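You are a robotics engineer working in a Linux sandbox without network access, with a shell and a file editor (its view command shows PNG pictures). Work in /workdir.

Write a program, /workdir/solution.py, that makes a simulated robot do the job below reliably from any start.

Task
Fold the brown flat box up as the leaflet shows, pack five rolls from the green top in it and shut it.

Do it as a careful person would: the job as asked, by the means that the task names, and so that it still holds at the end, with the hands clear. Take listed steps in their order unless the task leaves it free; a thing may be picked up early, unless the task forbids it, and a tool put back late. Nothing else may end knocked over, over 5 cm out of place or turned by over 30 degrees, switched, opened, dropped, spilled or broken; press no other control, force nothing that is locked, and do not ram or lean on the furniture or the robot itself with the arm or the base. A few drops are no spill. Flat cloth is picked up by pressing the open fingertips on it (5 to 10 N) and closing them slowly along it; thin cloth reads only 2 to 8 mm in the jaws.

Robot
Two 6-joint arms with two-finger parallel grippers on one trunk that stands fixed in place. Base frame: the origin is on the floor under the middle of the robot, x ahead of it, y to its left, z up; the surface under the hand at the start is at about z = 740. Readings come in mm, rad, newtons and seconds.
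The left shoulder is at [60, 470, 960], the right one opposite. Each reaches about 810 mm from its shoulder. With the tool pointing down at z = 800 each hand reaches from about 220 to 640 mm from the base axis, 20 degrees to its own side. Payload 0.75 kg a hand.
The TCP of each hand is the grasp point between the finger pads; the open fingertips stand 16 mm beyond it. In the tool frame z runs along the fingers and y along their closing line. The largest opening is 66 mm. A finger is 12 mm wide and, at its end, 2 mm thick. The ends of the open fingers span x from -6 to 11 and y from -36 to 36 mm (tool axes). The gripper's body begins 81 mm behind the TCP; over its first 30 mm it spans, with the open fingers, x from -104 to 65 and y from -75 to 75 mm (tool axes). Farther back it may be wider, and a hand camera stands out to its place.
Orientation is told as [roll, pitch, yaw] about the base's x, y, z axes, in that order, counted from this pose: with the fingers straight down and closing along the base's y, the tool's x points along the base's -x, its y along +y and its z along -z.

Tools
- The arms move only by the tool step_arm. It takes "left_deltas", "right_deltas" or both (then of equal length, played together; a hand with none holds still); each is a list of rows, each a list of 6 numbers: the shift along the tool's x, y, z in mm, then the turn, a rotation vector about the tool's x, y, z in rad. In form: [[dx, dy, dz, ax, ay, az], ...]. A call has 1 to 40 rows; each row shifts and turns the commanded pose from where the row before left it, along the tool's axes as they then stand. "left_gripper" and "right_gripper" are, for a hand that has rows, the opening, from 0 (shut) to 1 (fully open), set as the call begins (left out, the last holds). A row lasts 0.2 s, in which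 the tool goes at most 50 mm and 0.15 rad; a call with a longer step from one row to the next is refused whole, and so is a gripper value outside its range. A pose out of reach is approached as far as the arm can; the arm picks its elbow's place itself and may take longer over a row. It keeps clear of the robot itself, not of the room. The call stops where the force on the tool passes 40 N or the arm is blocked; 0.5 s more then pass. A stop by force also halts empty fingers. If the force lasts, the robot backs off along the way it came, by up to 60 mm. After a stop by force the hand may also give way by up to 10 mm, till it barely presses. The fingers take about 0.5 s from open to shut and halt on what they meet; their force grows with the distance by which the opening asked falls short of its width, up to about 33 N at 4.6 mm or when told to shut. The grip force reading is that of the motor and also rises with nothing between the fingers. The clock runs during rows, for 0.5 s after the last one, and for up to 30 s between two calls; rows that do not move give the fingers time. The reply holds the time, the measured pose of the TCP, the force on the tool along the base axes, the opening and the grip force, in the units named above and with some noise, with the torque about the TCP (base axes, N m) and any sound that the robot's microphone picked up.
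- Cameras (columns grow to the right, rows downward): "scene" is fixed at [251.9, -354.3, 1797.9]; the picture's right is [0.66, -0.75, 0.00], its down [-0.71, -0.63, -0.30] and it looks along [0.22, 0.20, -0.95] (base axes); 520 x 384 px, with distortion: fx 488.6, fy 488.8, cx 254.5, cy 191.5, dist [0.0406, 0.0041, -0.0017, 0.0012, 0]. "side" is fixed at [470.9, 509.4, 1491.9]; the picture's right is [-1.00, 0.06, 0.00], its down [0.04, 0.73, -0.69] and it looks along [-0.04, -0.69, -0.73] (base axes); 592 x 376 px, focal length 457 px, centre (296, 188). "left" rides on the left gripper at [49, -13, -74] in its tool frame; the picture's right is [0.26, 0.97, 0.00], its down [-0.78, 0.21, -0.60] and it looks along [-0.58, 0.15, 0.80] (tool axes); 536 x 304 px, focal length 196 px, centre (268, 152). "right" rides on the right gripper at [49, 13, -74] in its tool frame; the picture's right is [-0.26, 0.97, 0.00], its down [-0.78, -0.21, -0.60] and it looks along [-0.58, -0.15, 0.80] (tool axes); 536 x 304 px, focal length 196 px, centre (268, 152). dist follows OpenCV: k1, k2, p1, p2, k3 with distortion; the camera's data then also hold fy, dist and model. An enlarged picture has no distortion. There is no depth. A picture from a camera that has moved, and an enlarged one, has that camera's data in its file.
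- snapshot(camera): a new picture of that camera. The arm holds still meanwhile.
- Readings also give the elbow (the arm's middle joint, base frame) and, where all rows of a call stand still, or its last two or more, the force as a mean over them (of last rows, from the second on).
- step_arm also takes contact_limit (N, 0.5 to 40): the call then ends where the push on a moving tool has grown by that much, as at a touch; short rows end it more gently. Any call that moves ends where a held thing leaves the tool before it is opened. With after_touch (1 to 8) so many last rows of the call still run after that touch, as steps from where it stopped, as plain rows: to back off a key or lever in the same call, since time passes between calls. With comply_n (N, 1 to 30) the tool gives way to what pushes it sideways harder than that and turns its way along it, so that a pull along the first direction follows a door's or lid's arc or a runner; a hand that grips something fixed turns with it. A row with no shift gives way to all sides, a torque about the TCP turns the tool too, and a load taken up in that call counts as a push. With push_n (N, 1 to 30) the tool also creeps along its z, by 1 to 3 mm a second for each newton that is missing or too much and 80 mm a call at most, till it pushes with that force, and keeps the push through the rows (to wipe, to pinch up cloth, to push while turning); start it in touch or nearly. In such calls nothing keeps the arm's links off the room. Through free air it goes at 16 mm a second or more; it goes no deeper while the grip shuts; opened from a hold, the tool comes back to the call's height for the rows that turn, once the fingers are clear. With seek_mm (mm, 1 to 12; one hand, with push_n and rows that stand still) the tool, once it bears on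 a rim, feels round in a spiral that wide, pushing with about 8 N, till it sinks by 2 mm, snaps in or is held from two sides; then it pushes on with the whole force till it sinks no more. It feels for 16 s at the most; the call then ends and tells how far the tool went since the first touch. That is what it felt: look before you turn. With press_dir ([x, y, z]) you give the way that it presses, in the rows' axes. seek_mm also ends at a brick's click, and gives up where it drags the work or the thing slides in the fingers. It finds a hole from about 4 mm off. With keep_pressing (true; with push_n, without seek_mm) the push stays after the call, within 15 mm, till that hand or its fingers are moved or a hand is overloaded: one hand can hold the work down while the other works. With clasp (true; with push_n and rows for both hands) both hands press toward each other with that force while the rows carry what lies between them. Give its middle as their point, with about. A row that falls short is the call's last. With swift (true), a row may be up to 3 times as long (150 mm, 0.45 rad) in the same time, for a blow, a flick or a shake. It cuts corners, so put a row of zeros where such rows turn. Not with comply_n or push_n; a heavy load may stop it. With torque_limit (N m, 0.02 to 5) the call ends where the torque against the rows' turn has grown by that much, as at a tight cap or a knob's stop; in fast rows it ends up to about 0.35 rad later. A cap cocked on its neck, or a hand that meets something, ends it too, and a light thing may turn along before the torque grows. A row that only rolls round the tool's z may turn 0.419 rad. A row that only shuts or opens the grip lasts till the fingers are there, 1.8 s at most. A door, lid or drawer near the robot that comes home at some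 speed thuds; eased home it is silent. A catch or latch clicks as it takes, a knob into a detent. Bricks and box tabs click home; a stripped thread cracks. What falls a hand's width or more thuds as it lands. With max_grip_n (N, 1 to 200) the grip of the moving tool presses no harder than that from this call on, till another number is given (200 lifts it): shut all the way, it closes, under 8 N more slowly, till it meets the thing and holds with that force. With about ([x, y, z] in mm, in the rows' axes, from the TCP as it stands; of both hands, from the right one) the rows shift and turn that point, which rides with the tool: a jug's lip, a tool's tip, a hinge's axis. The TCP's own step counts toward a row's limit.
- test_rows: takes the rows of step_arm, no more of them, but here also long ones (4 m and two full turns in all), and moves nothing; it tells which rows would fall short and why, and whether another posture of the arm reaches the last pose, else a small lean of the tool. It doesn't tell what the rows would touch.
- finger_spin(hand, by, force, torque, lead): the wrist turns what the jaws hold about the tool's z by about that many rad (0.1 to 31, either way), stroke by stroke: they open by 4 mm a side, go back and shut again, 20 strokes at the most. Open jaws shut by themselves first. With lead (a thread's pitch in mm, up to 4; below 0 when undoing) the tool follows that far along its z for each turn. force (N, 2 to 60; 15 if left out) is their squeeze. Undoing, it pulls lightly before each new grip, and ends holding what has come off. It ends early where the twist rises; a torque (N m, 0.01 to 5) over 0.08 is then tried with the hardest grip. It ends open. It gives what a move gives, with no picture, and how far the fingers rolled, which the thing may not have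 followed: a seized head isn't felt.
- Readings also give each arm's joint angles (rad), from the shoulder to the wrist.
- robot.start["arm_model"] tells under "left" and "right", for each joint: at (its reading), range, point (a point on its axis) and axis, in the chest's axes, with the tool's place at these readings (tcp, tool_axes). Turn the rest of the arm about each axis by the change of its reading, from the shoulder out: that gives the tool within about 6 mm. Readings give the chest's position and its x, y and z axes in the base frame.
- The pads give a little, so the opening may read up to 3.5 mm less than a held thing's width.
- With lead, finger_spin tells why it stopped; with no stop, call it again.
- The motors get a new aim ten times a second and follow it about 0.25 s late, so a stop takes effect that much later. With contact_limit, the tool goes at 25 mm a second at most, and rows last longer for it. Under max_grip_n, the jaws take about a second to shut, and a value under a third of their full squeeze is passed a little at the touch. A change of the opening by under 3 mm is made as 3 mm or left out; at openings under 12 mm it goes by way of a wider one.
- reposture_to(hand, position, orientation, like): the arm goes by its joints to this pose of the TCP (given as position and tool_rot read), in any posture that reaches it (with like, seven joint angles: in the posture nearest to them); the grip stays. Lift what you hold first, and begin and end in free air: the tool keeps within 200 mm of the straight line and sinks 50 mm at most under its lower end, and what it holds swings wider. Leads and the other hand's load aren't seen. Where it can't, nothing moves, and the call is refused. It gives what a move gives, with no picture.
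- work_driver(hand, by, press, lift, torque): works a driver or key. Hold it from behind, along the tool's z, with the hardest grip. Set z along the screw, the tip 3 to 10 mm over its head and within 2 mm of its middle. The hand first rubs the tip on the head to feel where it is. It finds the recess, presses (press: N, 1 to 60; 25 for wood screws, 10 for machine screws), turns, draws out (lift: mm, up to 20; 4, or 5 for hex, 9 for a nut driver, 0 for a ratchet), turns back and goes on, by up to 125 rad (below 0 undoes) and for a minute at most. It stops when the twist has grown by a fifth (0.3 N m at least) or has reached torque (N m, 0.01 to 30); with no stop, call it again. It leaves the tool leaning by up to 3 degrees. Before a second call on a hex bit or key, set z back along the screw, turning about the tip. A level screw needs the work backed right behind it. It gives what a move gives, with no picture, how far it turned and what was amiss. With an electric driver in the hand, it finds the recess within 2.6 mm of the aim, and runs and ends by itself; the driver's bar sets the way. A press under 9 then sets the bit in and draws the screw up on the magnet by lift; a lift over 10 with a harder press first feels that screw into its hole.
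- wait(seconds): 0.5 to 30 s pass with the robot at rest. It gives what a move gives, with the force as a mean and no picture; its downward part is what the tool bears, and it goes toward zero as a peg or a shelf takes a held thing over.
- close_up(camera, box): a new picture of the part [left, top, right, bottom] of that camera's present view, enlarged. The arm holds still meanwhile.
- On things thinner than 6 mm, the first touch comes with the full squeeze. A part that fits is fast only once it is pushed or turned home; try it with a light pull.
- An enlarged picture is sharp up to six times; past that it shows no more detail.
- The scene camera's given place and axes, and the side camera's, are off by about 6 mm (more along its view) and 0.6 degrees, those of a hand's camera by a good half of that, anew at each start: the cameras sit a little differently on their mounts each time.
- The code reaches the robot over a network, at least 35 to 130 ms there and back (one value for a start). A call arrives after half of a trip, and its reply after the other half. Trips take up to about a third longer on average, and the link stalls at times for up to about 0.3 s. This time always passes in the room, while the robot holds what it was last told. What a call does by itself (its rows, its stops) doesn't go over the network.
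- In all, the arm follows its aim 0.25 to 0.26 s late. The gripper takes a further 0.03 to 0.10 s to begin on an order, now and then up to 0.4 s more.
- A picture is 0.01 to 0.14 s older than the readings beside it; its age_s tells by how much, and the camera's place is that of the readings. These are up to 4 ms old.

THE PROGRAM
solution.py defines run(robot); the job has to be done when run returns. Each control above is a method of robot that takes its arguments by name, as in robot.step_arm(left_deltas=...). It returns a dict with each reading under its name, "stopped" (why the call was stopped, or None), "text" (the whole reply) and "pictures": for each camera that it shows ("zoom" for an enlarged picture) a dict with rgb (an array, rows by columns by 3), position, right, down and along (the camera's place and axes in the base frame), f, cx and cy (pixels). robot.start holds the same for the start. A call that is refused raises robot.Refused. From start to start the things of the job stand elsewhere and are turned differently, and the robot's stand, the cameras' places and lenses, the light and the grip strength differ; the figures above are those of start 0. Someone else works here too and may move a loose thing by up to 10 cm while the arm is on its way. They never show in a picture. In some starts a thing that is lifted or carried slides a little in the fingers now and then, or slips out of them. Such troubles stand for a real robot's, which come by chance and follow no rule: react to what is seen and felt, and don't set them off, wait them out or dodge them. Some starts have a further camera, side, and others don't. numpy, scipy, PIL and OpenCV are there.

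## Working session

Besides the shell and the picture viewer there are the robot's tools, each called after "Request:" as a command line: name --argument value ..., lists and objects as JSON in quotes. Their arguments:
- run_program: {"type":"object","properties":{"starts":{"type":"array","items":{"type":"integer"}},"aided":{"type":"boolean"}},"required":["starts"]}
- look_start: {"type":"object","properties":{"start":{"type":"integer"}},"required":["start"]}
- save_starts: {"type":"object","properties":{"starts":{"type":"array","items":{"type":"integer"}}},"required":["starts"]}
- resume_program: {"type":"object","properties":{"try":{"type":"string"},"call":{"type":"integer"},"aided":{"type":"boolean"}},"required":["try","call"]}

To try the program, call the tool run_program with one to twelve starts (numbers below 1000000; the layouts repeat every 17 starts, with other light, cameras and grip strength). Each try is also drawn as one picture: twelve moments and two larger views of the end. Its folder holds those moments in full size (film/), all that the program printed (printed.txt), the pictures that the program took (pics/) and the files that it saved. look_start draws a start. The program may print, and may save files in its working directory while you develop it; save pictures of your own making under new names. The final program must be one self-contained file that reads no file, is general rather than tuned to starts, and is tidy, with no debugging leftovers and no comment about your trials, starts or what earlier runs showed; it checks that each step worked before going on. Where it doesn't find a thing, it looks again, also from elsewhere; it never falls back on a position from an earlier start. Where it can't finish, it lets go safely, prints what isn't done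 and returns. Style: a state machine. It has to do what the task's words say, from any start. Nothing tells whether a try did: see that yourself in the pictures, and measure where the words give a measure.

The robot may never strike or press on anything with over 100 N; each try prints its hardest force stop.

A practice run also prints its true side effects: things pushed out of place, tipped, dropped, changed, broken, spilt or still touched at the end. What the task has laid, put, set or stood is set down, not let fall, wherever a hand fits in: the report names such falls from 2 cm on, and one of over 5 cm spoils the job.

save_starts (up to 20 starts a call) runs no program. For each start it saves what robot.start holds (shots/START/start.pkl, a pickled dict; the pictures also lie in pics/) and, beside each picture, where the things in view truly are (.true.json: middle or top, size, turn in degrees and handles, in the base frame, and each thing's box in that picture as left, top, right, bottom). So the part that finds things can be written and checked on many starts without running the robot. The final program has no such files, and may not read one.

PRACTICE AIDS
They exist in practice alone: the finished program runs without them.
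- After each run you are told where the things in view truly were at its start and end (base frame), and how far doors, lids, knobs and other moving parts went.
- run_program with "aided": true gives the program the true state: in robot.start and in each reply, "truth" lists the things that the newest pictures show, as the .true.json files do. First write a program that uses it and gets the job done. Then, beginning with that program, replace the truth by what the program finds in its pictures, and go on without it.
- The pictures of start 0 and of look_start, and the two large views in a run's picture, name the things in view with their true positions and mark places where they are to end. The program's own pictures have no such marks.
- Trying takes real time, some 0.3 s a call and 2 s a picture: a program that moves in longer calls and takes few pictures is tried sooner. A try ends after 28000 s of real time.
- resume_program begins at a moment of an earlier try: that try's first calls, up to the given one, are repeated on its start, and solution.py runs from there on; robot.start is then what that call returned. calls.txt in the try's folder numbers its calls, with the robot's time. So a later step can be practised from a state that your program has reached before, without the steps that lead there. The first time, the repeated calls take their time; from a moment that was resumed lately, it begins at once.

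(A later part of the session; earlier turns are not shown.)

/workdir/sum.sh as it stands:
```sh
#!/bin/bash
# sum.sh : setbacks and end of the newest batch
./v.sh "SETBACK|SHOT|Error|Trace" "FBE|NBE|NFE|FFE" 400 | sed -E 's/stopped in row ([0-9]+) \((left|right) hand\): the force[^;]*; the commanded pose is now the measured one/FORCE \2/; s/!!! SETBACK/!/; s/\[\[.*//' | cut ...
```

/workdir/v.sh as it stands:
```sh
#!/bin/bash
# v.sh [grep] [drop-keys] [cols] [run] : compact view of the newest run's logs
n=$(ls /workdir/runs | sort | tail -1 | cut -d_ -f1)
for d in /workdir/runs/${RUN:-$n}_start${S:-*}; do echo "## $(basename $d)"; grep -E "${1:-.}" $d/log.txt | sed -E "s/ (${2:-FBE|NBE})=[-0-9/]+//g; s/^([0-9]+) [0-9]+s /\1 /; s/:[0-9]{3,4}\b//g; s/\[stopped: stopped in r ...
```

Request:
run_program --starts '[310,311,312,313,314,315,316,317,318,319]' --aided true

```text
start 310: the program ran to its end; ended at 1430 s after 887 calls; force stops 1, the hardest at 40 N; side effects: none; picture: runs/145_start310/film.png
truly, at the start (base frame, mm): brown flat box middle [448.0, -245.0, 741.0], turned -153.0 degrees; roll middle [291.0, 26.0, 750.0], turned -94.0 degrees; brown flat box inside top [449.0, -246.0, 743.0], turned -153.0 degrees; roll middle [322.0, 142.0, 750.0], turned -15.0 degrees; roll middle [461.0, 38.0, 750.0], turned -16.0 degrees; roll middle [487.0, 123.0, 750.0], turned 118.0 degrees; roll middle [460.0, 256.0, 750.0], turned 69.0 degrees; brown flat box right side middle [330.0, -306.0, 741.0], turned to 0.0 degrees (shut 90.0, open 0.0); brown flat box front wall middle [399.0, -148.0, 741.0], turned to -0.0 degrees (shut 90.0, open 0.0); brown flat box back wall middle [498.0, -341.0, 741.0], turned to -0.0 degrees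 (shut 90.0, open 0.0); brown flat box wall top middle [385.0, -122.0, 741.0], turned to -0.0 degrees (shut 90.0, open 0.0); brown flat box right front ear middle [281.0, -210.0, 741.0], turned to -0.0 degrees (shut 90.0, open 0.0); brown flat box right back ear middle [379.0, -401.0, 741.0], turned to 0.0 degrees (shut 90.0, open 0.0); brown flat box inner wall middle [372.0, -96.0, 741.0], turned to -0.0 degrees (shut 90.0, open 0.0); brown flat box left side middle [567.0, -184.0, 741.0], turned to 0.0 degrees (shut 90.0, open 0.0); brown flat box left front ear middle [517.0, -88.0, 741.0], turned to -0.0 degrees (shut 90.0, open 0.0)
truly, at the end (base frame, mm): brown flat box middle [405.0, 51.0, 741.0], turned -180.0 degrees; roll middle [405.0, 48.0, 753.0], turned 31.0 degrees; brown flat box inside top [405.0, 50.0, 743.0], turned -180.0 degrees; roll middle [356.0, 7.0, 753.0], turned 69.0 degrees; roll middle [453.0, 5.0, 753.0], turned -49.0 degrees; roll middle [357.0, 87.0, 753.0], turned -117.0 degrees; roll middle [453.0, 88.0, 753.0], turned 8.0 degrees; hinge pin middle [389.0, 672.0, 759.0], turned -90.0 degrees; hinge pin middle [427.0, 672.0, 759.0], turned -90.0 degrees; brown flat box wall top middle [405.0, 130.0, 795.0], turned to 89.0 degrees (shut 90.0, open 0.0); hinge pin middle [465.0, 672.0, 759.0], turned -90.0 degrees; brown flat box right front ear middle [328.0, 130.0, 768.0], turned to 89.6 degrees (shut 90.0, open 0.0); pin rest middle [445.0, 675.0, 750.0], turned -90.0 degrees; brown flat box front wall middle [405.0, 133.0, 768.0], turned to 89.5 degrees (shut 90.0, open 0.0); brown flat box inner wall middle [405.0, 126.0, 769.0], turned to 90.2 degrees (shut 90.0, open 0.0); hinge pin middle [503.0, 672.0, 759.0], turned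 -90.0 degrees
truly, parts that move: brown flat box right side turns from 90 (shut) to 0 (open) degrees: 0 at the start, 0 to 142 on the way, 89.6 at the end; brown flat box front wall turns from 90 (shut) to 0 (open) degrees: -0 at the start, -0.2 to 90.6 on the way, 89.5 at the end; brown flat box back wall turns from 90 (shut) to 0 (open) degrees: -0 at the start, -0.5 to 90.5 on the way, 87.7 at the end; brown flat box wall top turns from 90 (shut) to 0 (open) degrees: -0 at the start, -0.1 to 98.4 on the way, 89 at the end; brown flat box right front ear turns from 90 (shut) to 0 (open) degrees: -0 at the start, -15.1 to 170.1 on the way, 89.6 at the end; brown flat box right back ear turns from 90 (shut) to 0 (open) degrees: 0 at the start, -15 to 168.1 on the way, 89.5 at the end; brown flat box inner wall turns from 90 (shut) to 0 (open) degrees: -0 at the start, -1.6 to 109.6 on the way, 90.2 at the end; brown flat box left side turns from 90 (shut) to 0 (open) degrees: 0 at the start, 0 to 140.3 on the way, 89.6 at the end

start 311: the program ran to its end; ended at 1307 s after 840 calls; force stops 0; side effects: none; picture: runs/145_start311/film.png
truly, at the start (base frame, mm): brown flat box middle [481.0, -305.0, 741.0], turned -163.0 degrees; roll middle [437.0, -16.0, 750.0], turned 14.0 degrees; brown flat box inside top [481.0, -306.0, 743.0], turned -163.0 degrees; roll middle [361.0, -34.0, 750.0], turned -86.0 degrees; roll middle [390.0, 119.0, 750.0], turned -11.0 degrees; roll middle [506.0, 76.0, 750.0], turned 55.0 degrees; roll middle [592.0, -81.0, 750.0], turned 110.0 degrees; brown flat box right side middle [353.0, -344.0, 741.0], turned to 0.0 degrees (shut 90.0, open 0.0); brown flat box right front ear middle [322.0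, -241.0, 741.0], turned to -0.0 degrees (shut 90.0, open 0.0); brown flat box front wall middle [449.0, -201.0, 741.0], turned to -0.0 degrees (shut 90.0, open 0.0); brown flat box wall top middle [440.0, -172.0, 741.0], turned to -0.0 degrees (shut 90.0, open 0.0); brown flat box inner wall middle [431.0, -144.0, 741.0], turned to -0.0 degrees (shut 90.0, open 0.0); brown flat box right back ear middle [385.0, -446.0, 741.0], turned to 0.0 degrees (shut 90.0, open 0.0); brown flat box back wall middle [512.0, -408.0, 741.0], turned to -0.0 degrees (shut 90.0, open 0.0); brown flat box left side middle [608.0, -265.0, 741.0], turned to 0.0 degrees (shut 90.0, open 0.0); brown flat box left front ear middle [576.0, -163.0, 741.0], turned to -0.0 degrees (shut 90.0, open 0.0)
truly, at the end (base frame, mm): brown flat box middle [400.0, 60.0, 741.0], turned -179.0 degrees; roll middle [401.0, 55.0, 753.0], turned 30.0 degrees; brown flat box inside top [401.0, 58.0, 743.0], turned -179.0 degrees; roll middle [352.0, 14.0, 753.0], turned 9.0 degrees; roll middle [449.0, 95.0, 753.0], turned -23.0 degrees; roll middle [450.0, 24.0, 753.0], turned -113.0 degrees; roll middle [353.0, 97.0, 753.0], turned 98.0 degrees; pin rest middle [445.0, 525.0, 750.0], turned -90.0 degrees; hinge pin middle [503.0, 522.0, 759.0], turned -90.0 degrees; brown flat box wall top middle [400.0, 138.0, 795.0], turned to 87.7 degrees (shut 90.0, open 0.0); brown flat box right front ear middle [322.0, 137.0, 768.0], turned to 89.6 degrees (shut 90.0, open 0.0); brown flat box front wall middle [400.0, 142.0, 768.0], turned to 89.5 degrees (shut 90.0, open 0.0); brown flat box inner wall middle [400.0, 134.0, 769.0], turned to 91.6 degrees (shut 90.0, open 0.0); brown flat box lid flap middle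 [400.0, 130.0, 767.0], turned to 85.4 degrees (shut 90.0, open 0.0); brown flat box left front ear middle [477.0, 139.0, 768.0], turned to 89.6 degrees (shut 90.0, open 0.0); brown flat box right side middle [294.0, 59.0, 768.0], turned to 89.6 degrees (shut 90.0, open 0.0)
truly, parts that move: brown flat box right side turns from 90 (shut) to 0 (open) degrees: 0 at the start, 0 to 142.5 on the way, 89.6 at the end; brown flat box right front ear turns from 90 (shut) to 0 (open) degrees: -0 at the start, -16.7 to 169.2 on the way, 89.6 at the end; brown flat box front wall turns from 90 (shut) to 0 (open) degrees: -0 at the start, -0.2 to 90.6 on the way, 89.5 at the end; brown flat box wall top turns from 90 (shut) to 0 (open) degrees: -0 at the start, -0 to 98.4 on the way, 87.7 at the end; brown flat box inner wall turns from 90 (shut) to 0 (open) degrees: -0 at the start, -1.3 to 109.6 on the way, 91.6 at the end; brown flat box right back ear turns from 90 (shut) to 0 (open) degrees: 0 at the start, -16.6 to 172 on the way, 89.5 at the end; brown flat box back wall turns from 90 (shut) to 0 (open) degrees: -0 at the start, -0.4 to 90.5 on the way, 87.7 at the end; brown flat box left side turns from 90 (shut) to 0 (open) degrees: 0 at the start, 0 to 138.7 on the way, 89.5 at the end

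start 312: the program ran to its end; ended at 1391 s after 868 calls; force stops 2, the hardest at 44 N; side effects: none; picture: runs/145_start312/film.png
truly, at the start (base frame, mm): brown flat box middle [450.0, -174.0, 741.0], turned 171.0 degrees; roll middle [397.0, 75.0, 750.0], turned -90.0 degrees; brown flat box inside top [449.0, -176.0, 743.0], turned 171.0 degrees; roll middle [610.0, 74.0, 750.0], turned 110.0 degrees; roll middle [544.0, 189.0, 750.0], turned 81.0 degrees; roll middle [440.0, 222.0, 750.0], turned -47.0 degrees; roll middle [495.0, 76.0, 750.0], turned 17.0 degrees; brown flat box right front ear middle [335.0, -47.0, 741.0], turned to -0.0 degrees (shut 90.0, open 0.0); brown flat box inner wall middle [476.0, -9.0, 741.0], turned to -0.0 degrees (shut 90.0, open 0.0); brown flat box right side middle [318.0, -153.0, 741.0], turned to 0.0 degrees (shut 90.0, open 0.0); brown flat box wall top middle [472.0, -38.0, 741.0], turned to -0.0 degrees (shut 90.0, open 0.0); brown flat box front wall middle [467.0, -68.0, 741.0], turned to -0.0 degrees (shut 90.0, open 0.0); brown flat box right back ear middle [301.0, -259.0, 741.0], turned to 0.0 degrees (shut 90.0, open 0.0); brown flat box back wall middle [432.0, -281.0, 741.0], turned to -0.0 degrees (shut 90.0, open 0.0); brown flat box right lid wing middle [294.0, -367.0, 741.0], turned to 0.0 degrees (shut 90.0, open 0.0); brown flat box left front ear middle [598.0, -90.0, 741.0], turned to -0.0 degrees (shut 90.0, open 0.0)
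truly, at the end (base frame, mm): brown flat box middle [397.0, 43.0, 741.0], turned -180.0 degrees; roll middle [444.0, 1.0, 753.0], turned -17.0 degrees; brown flat box inside top [397.0, 41.0, 743.0], turned -180.0 degrees; roll middle [350.0, -2.0, 753.0], turned -104.0 degrees; roll middle [395.0, 40.0, 753.0], turned 145.0 degrees; roll middle [447.0, 79.0, 753.0], turned 15.0 degrees; roll middle [348.0, 79.0, 753.0], turned -102.0 degrees; hinge pin middle [439.0, 622.0, 759.0], turned -90.0 degrees; hinge pin middle [477.0, 622.0, 759.0], turned -90.0 degrees; hinge pin middle [515.0, 622.0, 759.0], turned -90.0 degrees; pin rest middle [495.0, 625.0, 750.0], turned -90.0 degrees; brown flat box wall top middle [397.0, 121.0, 795.0], turned to 86.5 degrees (shut 90.0, open 0.0); brown flat box right front ear middle [320.0, 121.0, 768.0], turned to 89.6 degrees (shut 90.0, open 0.0); brown flat box front wall middle [397.0, 124.0, 768.0], turned to 89.5 degrees (shut 90.0, open 0.0); hinge pin middle [553.0, 622.0, 759.0], turned -90.0 degrees; brown flat box inner wall middle [397.0, 117.0, 769.0], turned to 92.8 degrees (shut 90.0, open 0.0)
truly, parts that move: brown flat box right front ear turns from 90 (shut) to 0 (open) degrees: -0 at the start, -6.8 to 167.3 on the way, 89.6 at the end; brown flat box inner wall turns from 90 (shut) to 0 (open) degrees: -0 at the start, -1.5 to 110.2 on the way, 92.8 at the end; brown flat box right side turns from 90 (shut) to 0 (open) degrees: 0 at the start, 0 to 139.2 on the way, 89.5 at the end; brown flat box wall top turns from 90 (shut) to 0 (open) degrees: -0 at the start, -0.1 to 98.3 on the way, 86.5 at the end; brown flat box front wall turns from 90 (shut) to 0 (open) degrees: -0 at the start, -1.4 to 93.1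 on the way, 89.5 at the end; brown flat box right back ear turns from 90 (shut) to 0 (open) degrees: 0 at the start, -6.9 to 169.6 on the way, 89.6 at the end; brown flat box back wall turns from 90 (shut) to 0 (open) degrees: -0 at the start, -1.1 to 90.5 on the way, 90 at the end; brown flat box right lid wing turns from 90 (shut) to 0 (open) degrees: 0 at the start, 0 to 166.4 on the way, 94.3 at the end

start 313: the program ran to its end; ended at 1369 s after 875 calls; force stops 0; side effects: none; picture: runs/145_start313/film.png
truly, at the start (base frame, mm): brown flat box middle [447.0, -117.0, 741.0], turned 138.0 degrees; roll middle [539.0, 266.0, 750.0], turned 88.0 degrees; brown flat box inside top [446.0, -119.0, 743.0], turned 138.0 degrees; roll middle [321.0, 251.0, 750.0], turned -20.0 degrees; roll middle [431.0, 160.0, 750.0], turned -4.0 degrees; roll middle [559.0, 164.0, 750.0], turned 111.0 degrees; roll middle [328.0, 173.0, 750.0], turned -90.0 degrees; brown flat box right back ear middle [276.0, -108.0, 741.0], turned to 0.0 degrees (shut 90.0, open 0.0); brown flat box right side middle [349.0, -28.0, 741.0], turned to 0.0 degrees (shut 90.0, open 0.0); brown flat box right lid wing middle [212.0, -194.0, 741.0], turned to 0.0 degrees (shut 90.0, open 0.0); brown flat box back wall middle [374.0, -198.0, 741.0], turned to -0.0 degrees (shut 90.0, open 0.0); brown flat box right front ear middle [421.0, 52.0, 741.0], turned to -0.0 degrees (shut 90.0, open 0.0); brown flat box lid middle [305.0, -274.0, 741.0], turned to -0.0 degrees (shut 90.0, open 0.0); brown flat box front wall middle [520.0, -37.0, 741.0], turned to -0.0 degrees (shut 90.0, open 0.0); brown flat box wall top middle [540.0, -15.0, 741.0], turned to -0.0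 degrees (shut 90.0, open 0.0); brown flat box lid flap middle [239.0, -347.0, 741.0], turned to 0.0 degrees (shut 90.0, open 0.0)
truly, at the end (base frame, mm): brown flat box middle [398.0, 24.0, 741.0], turned -179.0 degrees; roll middle [353.0, -25.0, 753.0], turned -17.0 degrees; brown flat box inside top [398.0, 22.0, 743.0], turned -179.0 degrees; roll middle [446.0, 59.0, 753.0], turned 63.0 degrees; roll middle [445.0, -21.0, 753.0], turned -59.0 degrees; roll middle [348.0, 56.0, 753.0], turned -69.0 degrees; hinge pin middle [389.0, 722.0, 759.0], turned -90.0 degrees; hinge pin middle [427.0, 722.0, 759.0], turned -90.0 degrees; brown flat box wall top middle [397.0, 102.0, 795.0], turned to 87.0 degrees (shut 90.0, open 0.0); brown flat box right front ear middle [319.0, 101.0, 768.0], turned to 89.6 degrees (shut 90.0, open 0.0); hinge pin middle [465.0, 722.0, 759.0], turned -90.0 degrees; brown flat box front wall middle [397.0, 106.0, 768.0], turned to 89.5 degrees (shut 90.0, open 0.0); pin rest middle [445.0, 725.0, 750.0], turned -90.0 degrees; brown flat box inner wall middle [397.0, 99.0, 769.0], turned to 92.2 degrees (shut 90.0, open 0.0); brown flat box lid flap middle [397.0, 94.0, 768.0], turned to 86.0 degrees (shut 90.0, open 0.0); hinge pin middle [503.0, 722.0, 759.0], turned -90.0 degrees
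truly, parts that move: brown flat box right back ear turns from 90 (shut) to 0 (open) degrees: 0 at the start, -5.6 to 168.8 on the way, 89.6 at the end; brown flat box right side turns from 90 (shut) to 0 (open) degrees: 0 at the start, 0 to 137.8 on the way, 89.5 at the end; brown flat box right lid wing turns from 90 (shut) to 0 (open) degrees: 0 at the start, 0 to 166.6 on the way, 91.7 at the end; brown flat box back wall turns from 90 (shut) to 0 (open) degrees: -0 at the start, -0.3 to 90.5 on the way, 87.7 at the end; brown flat box right front ear turns from 90 (shut) to 0 (open) degrees: -0 at the start, -5.6 to 166.7 on the way, 89.6 at the end; brown flat box lid turns from 90 (shut) to 0 (open) degrees: -0 at the start, -1.5 to 93.8 on the way, 93.8 at the end; brown flat box front wall turns from 90 (shut) to 0 (open) degrees: -0 at the start, -0.2 to 91.1 on the way, 89.5 at the end; brown flat box wall top turns from 90 (shut) to 0 (open) degrees: -0 at the start, -0.1 to 97.5 on the way, 87 at the end

start 314: the program ran to its end; ended at 1386 s after 889 calls; force stops 1, the hardest at 40 N; side effects: none; picture: runs/145_start314/film.png
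truly, at the start (base frame, mm): brown flat box middle [388.0, -252.0, 741.0], turned -178.0 degrees; roll middle [541.0, 21.0, 750.0], turned 78.0 degrees; brown flat box inside top [388.0, -254.0, 743.0], turned -178.0 degrees; roll middle [358.0, 151.0, 750.0], turned -65.0 degrees; roll middle [452.0, 35.0, 750.0], turned -12.0 degrees; roll middle [493.0, 163.0, 750.0], turned 92.0 degrees; roll middle [309.0, 36.0, 750.0], turned -82.0 degrees; brown flat box back wall middle [392.0, -360.0, 741.0], turned to -0.0 degrees (shut 90.0, open 0.0); brown flat box left side middle [521.0, -247.0, 741.0], turned to 0.0 degrees (shut 90.0, open 0.0); brown flat box front wall middle [384.0, -144.0, 741.0], turned to -0.0 degrees (shut 90.0, open 0.0); brown flat box left back ear middle [525.0, -355.0, 741.0], turned to 0.0 degrees (shut 90.0, open 0.0); brown flat box right side middle [255.0, -257.0, 741.0], turned to 0.0 degrees (shut 90.0, open 0.0); brown flat box wall top middle [383.0, -114.0, 741.0], turned to -0.0 degrees (shut 90.0, open 0.0); brown flat box left front ear middle [517.0, -140.0, 741.0], turned to -0.0 degrees (shut 90.0, open 0.0); brown flat box right back ear middle [259.0, -364.0, 741.0], turned to 0.0 degrees (shut 90.0, open 0.0); brown flat box inner wall middle [382.0, -85.0, 741.0], turned to -0.0 degrees (shut 90.0, open 0.0)
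truly, at the end (base frame, mm): brown flat box middle [398.0, 57.0, 741.0], turned -179.0 degrees; roll middle [349.0, 10.0, 753.0], turned 35.0 degrees; brown flat box inside top [398.0, 56.0, 743.0], turned -179.0 degrees; roll middle [348.0, 90.0, 753.0], turned -107.0 degrees; roll middle [445.0, 12.0, 753.0], turned -114.0 degrees; roll middle [445.0, 94.0, 753.0], turned 2.0 degrees; roll middle [395.0, 53.0, 753.0], turned 120.0 degrees; hinge pin middle [465.0, 572.0, 759.0], turned -90.0 degrees; pin rest middle [445.0, 575.0, 750.0], turned -90.0 degrees; hinge pin middle [503.0, 572.0, 759.0], turned -90.0 degrees; brown flat box wall top middle [396.0, 136.0, 795.0], turned to 86.7 degrees (shut 90.0, open 0.0); brown flat box right front ear middle [319.0, 134.0, 768.0], turned to 89.6 degrees (shut 90.0, open 0.0); brown flat box front wall middle [396.0, 139.0, 768.0], turned to 89.5 degrees (shut 90.0, open 0.0); brown flat box inner wall middle [396.0, 132.0, 769.0], turned to 92.5 degrees (shut 90.0, open 0.0); brown flat box lid flap middle [396.0, 127.0, 767.0], turned to 85.5 degrees (shut 90.0, open 0.0); brown flat box left front ear middle [473.0, 138.0, 768.0], turned to 89.6 degrees (shut 90.0, open 0.0)
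truly, parts that move: brown flat box back wall turns from 90 (shut) to 0 (open) degrees: -0 at the start, -0.3 to 90.5 on the way, 87.6 at the end; brown flat box left side turns from 90 (shut) to 0 (open) degrees: 0 at the start, 0 to 140.1 on the way, 89.2 at the end; brown flat box front wall turns from 90 (shut) to 0 (open) degrees: -0 at the start, -0.5 to 91.1 on the way, 89.5 at the end; brown flat box left back ear turns from 90 (shut) to 0 (open) degrees: 0 at the start, -11.4 to 171.6 on the way, 89.5 at the end; brown flat box right side turns from 90 (shut) to 0 (open) degrees: 0 at the start, 0 to 141.1 on the way, 89.6 at the end; brown flat box wall top turns from 90 (shut) to 0 (open) degrees: -0 at the start, -0.1 to 98.4 on the way, 86.7 at the end; brown flat box left front ear turns from 90 (shut) to 0 (open) degrees: -0 at the start, -11.5 to 169.2 on the way, 89.6 at the end; brown flat box right back ear turns from 90 (shut) to 0 (open) degrees: 0 at the start, -13.4 to 169.4 on the way, 89.5 at the end

start 315: the program ran to its end; ended at 1424 s after 905 calls; force stops 1, the hardest at 44 N; side effects: none; picture: runs/145_start315/film.png
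truly, at the start (base frame, mm): brown flat box middle [457.0, -232.0, 741.0], turned 165.0 degrees; roll middle [394.0, 25.0, 750.0], turned 20.0 degrees; brown flat box inside top [457.0, -233.0, 743.0], turned 165.0 degrees; roll middle [327.0, 132.0, 750.0], turned 78.0 degrees; roll middle [534.0, 42.0, 750.0], turned 75.0 degrees; roll middle [297.0, -58.0, 750.0], turned -117.0 degrees; roll middle [289.0, 32.0, 750.0], turned -45.0 degrees; brown flat box right side middle [329.0, -197.0, 741.0], turned to 0.0 degrees (shut 90.0, open 0.0); brown flat box right back ear middle [300.0, -300.0, 741.0], turned to 0.0 degrees (shut 90.0, open 0.0); brown flat box right front ear middle [357.0, -93.0, 741.0], turned to -0.0 degrees (shut 90.0, open 0.0); brown flat box back wall middle [428.0, -336.0, 741.0], turned to -0.0 degrees (shut 90.0, open 0.0); brown flat box front wall middle [486.0, -127.0, 741.0], turned to -0.0 degrees (shut 90.0, open 0.0); brown flat box inner wall middle [501.0, -70.0, 741.0], turned to -0.0 degrees (shut 90.0, open 0.0); brown flat box right lid wing middle [282.0, -406.0, 741.0], turned to 0.0 degrees (shut 90.0, open 0.0); brown flat box wall top middle [493.0, -98.0, 741.0], turned to -0.0 degrees (shut 90.0, open 0.0); brown flat box lid middle [401.0, -435.0, 741.0], turned to 0.0 degrees (shut 90.0, open 0.0)
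truly, at the end (base frame, mm): brown flat box middle [398.0, 61.0, 741.0], turned -179.0 degrees; roll middle [447.0, 96.0, 753.0], turned 40.0 degrees; brown flat box inside top [398.0, 60.0, 743.0], turned -179.0 degrees; roll middle [446.0, 15.0, 753.0], turned 28.0 degrees; roll middle [351.0, 15.0, 753.0], turned -70.0 degrees; roll middle [348.0, 98.0, 753.0], turned -11.0 degrees; roll middle [399.0, 57.0, 753.0], turned -56.0 degrees; hinge pin middle [339.0, 572.0, 759.0], turned -90.0 degrees; hinge pin middle [377.0, 572.0, 759.0], turned -90.0 degrees; hinge pin middle [415.0, 572.0, 759.0], turned -90.0 degrees; pin rest middle [395.0, 575.0, 750.0], turned -90.0 degrees; hinge pin middle [453.0, 572.0, 759.0], turned -90.0 degrees; brown flat box wall top middle [397.0, 140.0, 795.0], turned to 89.8 degrees (shut 90.0, open 0.0); brown flat box right front ear middle [320.0, 138.0, 768.0], turned to 89.6 degrees (shut 90.0, open 0.0); brown flat box front wall middle [397.0, 143.0, 768.0], turned to 89.5 degrees (shut 90.0, open 0.0); brown flat box inner wall middle [397.0, 136.0, 768.0], turned to 89.4 degrees (shut 90.0, open 0.0)
truly, parts that move: brown flat box right side turns from 90 (shut) to 0 (open) degrees: 0 at the start, 0 to 140.6 on the way, 89.6 at the end; brown flat box right back ear turns from 90 (shut) to 0 (open) degrees: 0 at the start, -12.4 to 170.8 on the way, 89.5 at the end; brown flat box right front ear turns from 90 (shut) to 0 (open) degrees: -0 at the start, -12.4 to 171.8 on the way, 89.6 at the end; brown flat box back wall turns from 90 (shut) to 0 (open) degrees: -0 at the start, -0.6 to 90.5 on the way, 87.7 at the end; brown flat box front wall turns from 90 (shut) to 0 (open) degrees: -0 at the start, -0.2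 to 91.9 on the way, 89.5 at the end; brown flat box inner wall turns from 90 (shut) to 0 (open) degrees: -0 at the start, -1.6 to 111.5 on the way, 89.4 at the end; brown flat box right lid wing turns from 90 (shut) to 0 (open) degrees: 0 at the start, 0 to 167.4 on the way, 92.1 at the end; brown flat box wall top turns from 90 (shut) to 0 (open) degrees: -0 at the start, -0.1 to 98.5 on the way, 89.8 at the end

start 316: the program ran to its end; ended at 1403 s after 864 calls; force stops 0; side effects: none; picture: runs/145_start316/film.png
truly, at the start (base frame, mm): brown flat box middle [447.0, -235.0, 741.0], turned -156.0 degrees; roll middle [456.0, 54.0, 750.0], turned -2.0 degrees; brown flat box inside top [448.0, -237.0, 743.0], turned -156.0 degrees; roll middle [445.0, 167.0, 750.0], turned 25.0 degrees; roll middle [316.0, 29.0, 750.0], turned -114.0 degrees; roll middle [349.0, 172.0, 750.0], turned -4.0 degrees; roll middle [530.0, 149.0, 750.0], turned 77.0 degrees; brown flat box right side middle [325.0, -289.0, 741.0], turned to 0.0 degrees (shut 90.0, open 0.0); brown flat box right front ear middle [282.0, -190.0, 741.0], turned to -0.0 degrees (shut 90.0, open 0.0); brown flat box front wall middle [404.0, -136.0, 741.0], turned to -0.0 degrees (shut 90.0, open 0.0); brown flat box wall top middle [392.0, -109.0, 741.0], turned to -0.0 degrees (shut 90.0, open 0.0); brown flat box inner wall middle [380.0, -82.0, 741.0], turned to -0.0 degrees (shut 90.0, open 0.0); brown flat box right back ear middle [368.0, -387.0, 741.0], turned to 0.0 degrees (shut 90.0, open 0.0); brown flat box back wall middle [490.0, -334.0, 741.0], turned to -0.0 degrees (shut 90.0, open 0.0); brown flat box left side middle [569.0, -182.0, 741.0],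 turned to 0.0 degrees (shut 90.0, open 0.0); brown flat box left front ear middle [526.0, -83.0, 741.0], turned to -0.0 degrees (shut 90.0, open 0.0)
truly, at the end (base frame, mm): brown flat box middle [404.0, 28.0, 741.0], turned -179.0 degrees; roll middle [451.0, -15.0, 753.0], turned -33.0 degrees; brown flat box inside top [404.0, 27.0, 743.0], turned -179.0 degrees; roll middle [356.0, -15.0, 753.0], turned 52.0 degrees; roll middle [355.0, 64.0, 753.0], turned -45.0 degrees; roll middle [451.0, 66.0, 753.0], turned -126.0 degrees; roll middle [404.0, 25.0, 753.0], turned 40.0 degrees; hinge pin middle [389.0, 622.0, 759.0], turned -90.0 degrees; hinge pin middle [427.0, 622.0, 759.0], turned -90.0 degrees; hinge pin middle [465.0, 622.0, 759.0], turned -90.0 degrees; pin rest middle [445.0, 625.0, 750.0], turned -90.0 degrees; hinge pin middle [503.0, 622.0, 759.0], turned -90.0 degrees; brown flat box wall top middle [403.0, 107.0, 795.0], turned to 88.2 degrees (shut 90.0, open 0.0); brown flat box right front ear middle [325.0, 106.0, 768.0], turned to 89.6 degrees (shut 90.0, open 0.0); brown flat box front wall middle [402.0, 110.0, 768.0], turned to 89.5 degrees (shut 90.0, open 0.0); brown flat box inner wall middle [403.0, 103.0, 769.0], turned to 91.0 degrees (shut 90.0, open 0.0)
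truly, parts that move: brown flat box right side turns from 90 (shut) to 0 (open) degrees: 0 at the start, 0 to 139.6 on the way, 89.5 at the end; brown flat box right front ear turns from 90 (shut) to 0 (open) degrees: -0 at the start, -10.4 to 171.3 on the way, 89.6 at the end; brown flat box front wall turns from 90 (shut) to 0 (open) degrees: -0 at the start, -0.5 to 91 on the way, 89.5 at the end; brown flat box wall top turns from 90 (shut) to 0 (open) degrees: -0 at the start, -0 to 98.4 on the way, 88.2 at the end; brown flat box inner wall turns from 90 (shut) to 0 (open) degrees: -0 at the start, -1.3 to 109.7 on the way, 91 at the end; brown flat box right back ear turns from 90 (shut) to 0 (open) degrees: 0 at the start, -10.4 to 170.8 on the way, 89.4 at the end; brown flat box back wall turns from 90 (shut) to 0 (open) degrees: -0 at the start, -0.3 to 90.5 on the way, 87.5 at the end; brown flat box left side turns from 90 (shut) to 0 (open) degrees: 0 at the start, 0 to 142 on the way, 89.4 at the end

start 317: the program ran to its end; ended at 1372 s after 906 calls; force stops 0; side effects: none; picture: runs/145_start317/film.png
truly, at the start (base frame, mm): brown flat box middle [411.0, -333.0, 741.0], turned -154.0 degrees; roll middle [450.0, 52.0, 750.0], turned 51.0 degrees; brown flat box inside top [411.0, -335.0, 743.0], turned -154.0 degrees; roll middle [335.0, 18.0, 750.0], turned -39.0 degrees; roll middle [332.0, -74.0, 750.0], turned -115.0 degrees; roll middle [564.0, -101.0, 750.0], turned 132.0 degrees; roll middle [453.0, -73.0, 750.0], turned 11.0 degrees; brown flat box right side middle [291.0, -390.0, 741.0], turned to 0.0 degrees (shut 90.0, open 0.0); brown flat box front wall middle [364.0, -235.0, 741.0], turned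 to -0.0 degrees (shut 90.0, open 0.0); brown flat box back wall middle [457.0, -431.0, 741.0], turned to -0.0 degrees (shut 90.0, open 0.0); brown flat box right front ear middle [244.0, -293.0, 741.0], turned to -0.0 degrees (shut 90.0, open 0.0); brown flat box wall top middle [351.0, -208.0, 741.0], turned to -0.0 degrees (shut 90.0, open 0.0); brown flat box right back ear middle [337.0, -487.0, 741.0], turned to 0.0 degrees (shut 90.0, open 0.0); brown flat box inner wall middle [338.0, -182.0, 741.0], turned to -0.0 degrees (shut 90.0, open 0.0); brown flat box left side middle [531.0, -275.0, 741.0], turned to 0.0 degrees (shut 90.0, open 0.0); brown flat box left front ear middle [484.0, -179.0, 741.0], turned to -0.0 degrees (shut 90.0, open 0.0)
truly, at the end (base frame, mm): brown flat box middle [400.0, 40.0, 741.0], turned -180.0 degrees; roll middle [449.0, -5.0, 753.0], turned 9.0 degrees; brown flat box inside top [400.0, 38.0, 743.0], turned -180.0 degrees; roll middle [353.0, -7.0, 753.0], turned -65.0 degrees; roll middle [449.0, 78.0, 753.0], turned -20.0 degrees; roll middle [352.0, 79.0, 753.0], turned -140.0 degrees; roll middle [402.0, 36.0, 753.0], turned -161.0 degrees; hinge pin middle [389.0, 472.0, 759.0], turned -90.0 degrees; hinge pin middle [427.0, 472.0, 759.0], turned -90.0 degrees; hinge pin middle [465.0, 472.0, 759.0], turned -90.0 degrees; pin rest middle [445.0, 475.0, 750.0], turned -90.0 degrees; hinge pin middle [503.0, 472.0, 759.0], turned -90.0 degrees; brown flat box wall top middle [400.0, 119.0, 795.0], turned to 88.2 degrees (shut 90.0, open 0.0); brown flat box right front ear middle [322.0, 118.0, 768.0], turned to 89.6 degrees (shut 90.0, open 0.0); brown flat box front wall middle [400.0, 122.0, 768.0], turned to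 89.5 degrees (shut 90.0, open 0.0); brown flat box inner wall middle [400.0, 115.0, 769.0], turned to 91.1 degrees (shut 90.0, open 0.0)
truly, parts that move: brown flat box right side turns from 90 (shut) to 0 (open) degrees: 0 at the start, 0 to 136.3 on the way, 89.6 at the end; brown flat box front wall turns from 90 (shut) to 0 (open) degrees: -0 at the start, -0.5 to 90.6 on the way, 89.5 at the end; brown flat box back wall turns from 90 (shut) to 0 (open) degrees: -0 at the start, -0.3 to 90.5 on the way, 87.7 at the end; brown flat box right front ear turns from 90 (shut) to 0 (open) degrees: -0 at the start, -2.3 to 167.1 on the way, 89.6 at the end; brown flat box wall top turns from 90 (shut) to 0 (open) degrees: -0 at the start, -0.1 to 98.5 on the way, 88.2 at the end; brown flat box right back ear turns from 90 (shut) to 0 (open) degrees: 0 at the start, -2.2 to 169.1 on the way, 89.5 at the end; brown flat box inner wall turns from 90 (shut) to 0 (open) degrees: -0 at the start, -1.4 to 110.9 on the way, 91.1 at the end; brown flat box left side turns from 90 (shut) to 0 (open) degrees: 0 at the start, 0 to 139.7 on the way, 89.6 at the end

start 318: the program ran to its end; ended at 1384 s after 899 calls; force stops 0; side effects: none; picture: runs/145_start318/film.png
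truly, at the start (base frame, mm): brown flat box middle [404.0, -219.0, 741.0], turned 168.0 degrees; roll middle [339.0, 84.0, 750.0], turned -14.0 degrees; brown flat box inside top [404.0, -221.0, 743.0], turned 168.0 degrees; roll middle [298.0, -11.0, 750.0], turned -103.0 degrees; roll middle [433.0, 36.0, 750.0], turned 9.0 degrees; roll middle [454.0, 170.0, 750.0], turned 45.0 degrees; roll middle [556.0, 2.0, 750.0], turned 101.0 degrees; brown flat box inner wall middle [438.0, -55.0, 741.0], turned to -0.0 degrees (shut 90.0, open 0.0); brown flat box right front ear middle [296.0, -87.0, 741.0], turned to -0.0 degrees (shut 90.0, open 0.0); brown flat box wall top middle [432.0, -84.0, 741.0], turned to -0.0 degrees (shut 90.0, open 0.0); brown flat box front wall middle [426.0, -113.0, 741.0], turned to -0.0 degrees (shut 90.0, open 0.0); brown flat box right side middle [274.0, -193.0, 741.0], turned to 0.0 degrees (shut 90.0, open 0.0); brown flat box back wall middle [383.0, -325.0, 741.0], turned to -0.0 degrees (shut 90.0, open 0.0); brown flat box right back ear middle [253.0, -298.0, 741.0], turned to 0.0 degrees (shut 90.0, open 0.0); brown flat box left side middle [535.0, -246.0, 741.0], turned to 0.0 degrees (shut 90.0, open 0.0); brown flat box left back ear middle [513.0, -351.0, 741.0], turned to 0.0 degrees (shut 90.0, open 0.0)
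truly, at the end (base frame, mm): brown flat box middle [390.0, 20.0, 741.0], turned 180.0 degrees; roll middle [341.0, 57.0, 753.0], turned -51.0 degrees; brown flat box inside top [390.0, 18.0, 743.0], turned 180.0 degrees; roll middle [441.0, 53.0, 753.0], turned -36.0 degrees; roll middle [341.0, -23.0, 753.0], turned 79.0 degrees; roll middle [389.0, 16.0, 753.0], turned -25.0 degrees; roll middle [435.0, -25.0, 753.0], turned -16.0 degrees; hinge pin middle [388.0, 572.0, 759.0], turned -90.0 degrees; hinge pin middle [426.0, 572.0, 759.0], turned -90.0 degrees; hinge pin middle [464.0, 572.0, 759.0], turned -90.0 degrees; pin rest middle [445.0, 575.0, 750.0], turned -90.0 degrees; hinge pin middle [502.0, 572.0, 759.0], turned -90.0 degrees; brown flat box wall top middle [391.0, 99.0, 795.0], turned to 86.4 degrees (shut 90.0, open 0.0); brown flat box right front ear middle [313.0, 99.0, 768.0], turned to 89.6 degrees (shut 90.0, open 0.0); brown flat box front wall middle [391.0, 102.0, 768.0], turned to 89.5 degrees (shut 90.0, open 0.0); brown flat box inner wall middle [391.0, 95.0, 769.0], turned to 92.8 degrees (shut 90.0, open 0.0)
truly, parts that move: brown flat box inner wall turns from 90 (shut) to 0 (open) degrees: -0 at the start, -1.3 to 110.3 on the way, 92.8 at the end; brown flat box right front ear turns from 90 (shut) to 0 (open) degrees: -0 at the start, -7.7 to 166.8 on the way, 89.6 at the end; brown flat box wall top turns from 90 (shut) to 0 (open) degrees: -0 at the start, -0.1 to 98.1 on the way, 86.4 at the end; brown flat box front wall turns from 90 (shut) to 0 (open) degrees: -0 at the start, -0.9 to 90.7 on the way, 89.5 at the end; brown flat box right side turns from 90 (shut) to 0 (open) degrees: 0 at the start, 0 to 138.3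 on the way, 89.6 at the end; brown flat box back wall turns from 90 (shut) to 0 (open) degrees: -0 at the start, -0.4 to 90.5 on the way, 88.5 at the end; brown flat box right back ear turns from 90 (shut) to 0 (open) degrees: 0 at the start, -7.7 to 170.2 on the way, 89.5 at the end; brown flat box left side turns from 90 (shut) to 0 (open) degrees: 0 at the start, 0 to 135.1 on the way, 89.2 at the end

start 319: the program ran to its end; ended at 1382 s after 900 calls; force stops 0; side effects: none; picture: runs/145_start319/film.png
truly, at the start (base frame, mm): brown flat box middle [479.0, -197.0, 741.0], turned 167.0 degrees; roll middle [503.0, 81.0, 750.0], turned 87.0 degrees; brown flat box inside top [478.0, -199.0, 743.0], turned 167.0 degrees; roll middle [321.0, 63.0, 750.0], turned -100.0 degrees; roll middle [521.0, 210.0, 750.0], turned 50.0 degrees; roll middle [374.0, 164.0, 750.0], turned -63.0 degrees; roll middle [406.0, 54.0, 750.0], turned 21.0 degrees; brown flat box right side middle [349.0, -168.0, 741.0], turned to 0.0 degrees (shut 90.0, open 0.0); brown flat box right front ear middle [372.0, -63.0, 741.0], turned to -0.0 degrees (shut 90.0, open 0.0); brown flat box right back ear middle [325.0, -273.0, 741.0], turned to 0.0 degrees (shut 90.0, open 0.0); brown flat box front wall middle [502.0, -92.0, 741.0], turned to -0.0 degrees (shut 90.0, open 0.0); brown flat box back wall middle [455.0, -303.0, 741.0], turned to -0.0 degrees (shut 90.0, open 0.0); brown flat box wall top middle [509.0, -63.0, 741.0], turned to -0.0 degrees (shut 90.0, open 0.0); brown flat box right lid wing middle [312.0, -380.0, 741.0], turned to 0.0 degrees (shut 90.0, open 0.0); brown flat box inner wall middle [515.0, -34.0, 741.0], turned to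 -0.0 degrees (shut 90.0, open 0.0); brown flat box lid middle [433.0, -404.0, 741.0], turned to 0.0 degrees (shut 90.0, open 0.0)
truly, at the end (base frame, mm): brown flat box middle [403.0, 60.0, 741.0], turned -179.0 degrees; roll middle [402.0, 55.0, 753.0], turned -19.0 degrees; brown flat box inside top [403.0, 58.0, 743.0], turned -179.0 degrees; roll middle [451.0, 98.0, 753.0], turned 39.0 degrees; roll middle [351.0, 97.0, 753.0], turned -129.0 degrees; roll middle [452.0, 16.0, 753.0], turned -17.0 degrees; roll middle [356.0, 15.0, 753.0], turned -8.0 degrees; hinge pin middle [389.0, 622.0, 759.0], turned -90.0 degrees; hinge pin middle [427.0, 622.0, 759.0], turned -90.0 degrees; hinge pin middle [465.0, 622.0, 759.0], turned -90.0 degrees; pin rest middle [445.0, 625.0, 750.0], turned -90.0 degrees; hinge pin middle [503.0, 622.0, 759.0], turned -90.0 degrees; brown flat box wall top middle [402.0, 139.0, 795.0], turned to 88.4 degrees (shut 90.0, open 0.0); brown flat box right front ear middle [324.0, 138.0, 768.0], turned to 89.6 degrees (shut 90.0, open 0.0); brown flat box front wall middle [402.0, 142.0, 768.0], turned to 89.5 degrees (shut 90.0, open 0.0); brown flat box inner wall middle [402.0, 135.0, 769.0], turned to 90.8 degrees (shut 90.0, open 0.0)
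truly, parts that move: brown flat box right side turns from 90 (shut) to 0 (open) degrees: 0 at the start, 0 to 143.2 on the way, 89.5 at the end; brown flat box right front ear turns from 90 (shut) to 0 (open) degrees: -0 at the start, -18.6 to 165.6 on the way, 89.6 at the end; brown flat box right back ear turns from 90 (shut) to 0 (open) degrees: 0 at the start, -18.6 to 170 on the way, 89.7 at the end; brown flat box front wall turns from 90 (shut) to 0 (open) degrees: -0 at the start, -0.2 to 90.6 on the way, 89.5 at the end; brown flat box back wall turns from 90 (shut) to 0 (open) degrees: -0 at the start, -0.4 to 90.5 on the way, 89.4 at the end; brown flat box wall top turns from 90 (shut) to 0 (open) degrees: -0 at the start, -0.1 to 98.5 on the way, 88.4 at the end; brown flat box right lid wing turns from 90 (shut) to 0 (open) degrees: 0 at the start, 0 to 160.5 on the way, 88 at the end; brown flat box inner wall turns from 90 (shut) to 0 (open) degrees: -0 at the start, -1.4 to 109.9 on the way, 90.8 at the end
```

```bash
cd /workdir; ./sum.sh
```

```text
## 145_start310
! near_side FORCE right send <- draw_in <- land <- fold_flap <- near_side
SHOT end front=90 inner=90 rim=89 box 405 51 0 
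## 145_start311
SHOT end front=90 inner=92 NS=90 rim=88 tuck=85 box 400 60 1 
## 145_start312
! near_side FORCE right send <- push <- fold <- fold_flap <- near_side
! far_side the box does not look as expected observe <- look_from <- measure_flap <- fold_flap <- far_side
! lid_flaps FORCE right send <- push <- fold <- fold_flap <- lid_flaps
SHOT end front=90 inner=93 rim=86 box 397 43 0 
## 145_start313
! clear the roll is not in the jaws carry <- shift_roll <- put_aside <- clear
SHOT end front=90 inner=92 rim=87 tuck=86 box 398 24 1 
## 145_start314
! near_side FORCE right send <- set_width <- fold <- fold_flap <- near_side
SHOT end front=90 inner=92 rim=87 tuck=86 box 398 57 1 
## 145_start315
! lid_flaps FORCE right send <- push <- fold <- fold_flap <- lid_flaps
SHOT end front=90 inner=89 rim=90 box 398 61 1 
## 145_start316
! pack a roll cannot be carried to its place carry <- pack
SHOT end front=90 inner=91 rim=88 box 404 28 1 
## 145_start317
! clear the roll is not in the jaws carry <- shift_roll <- put_aside <- clear
SHOT end front=90 inner=91 rim=88 box 400 40 0 
## 145_start318
SHOT end front=90 inner=93 rim=86 box 390 20 0 
## 145_start319
SHOT end front=90 inner=91 rim=88 box 403 60 1 
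```

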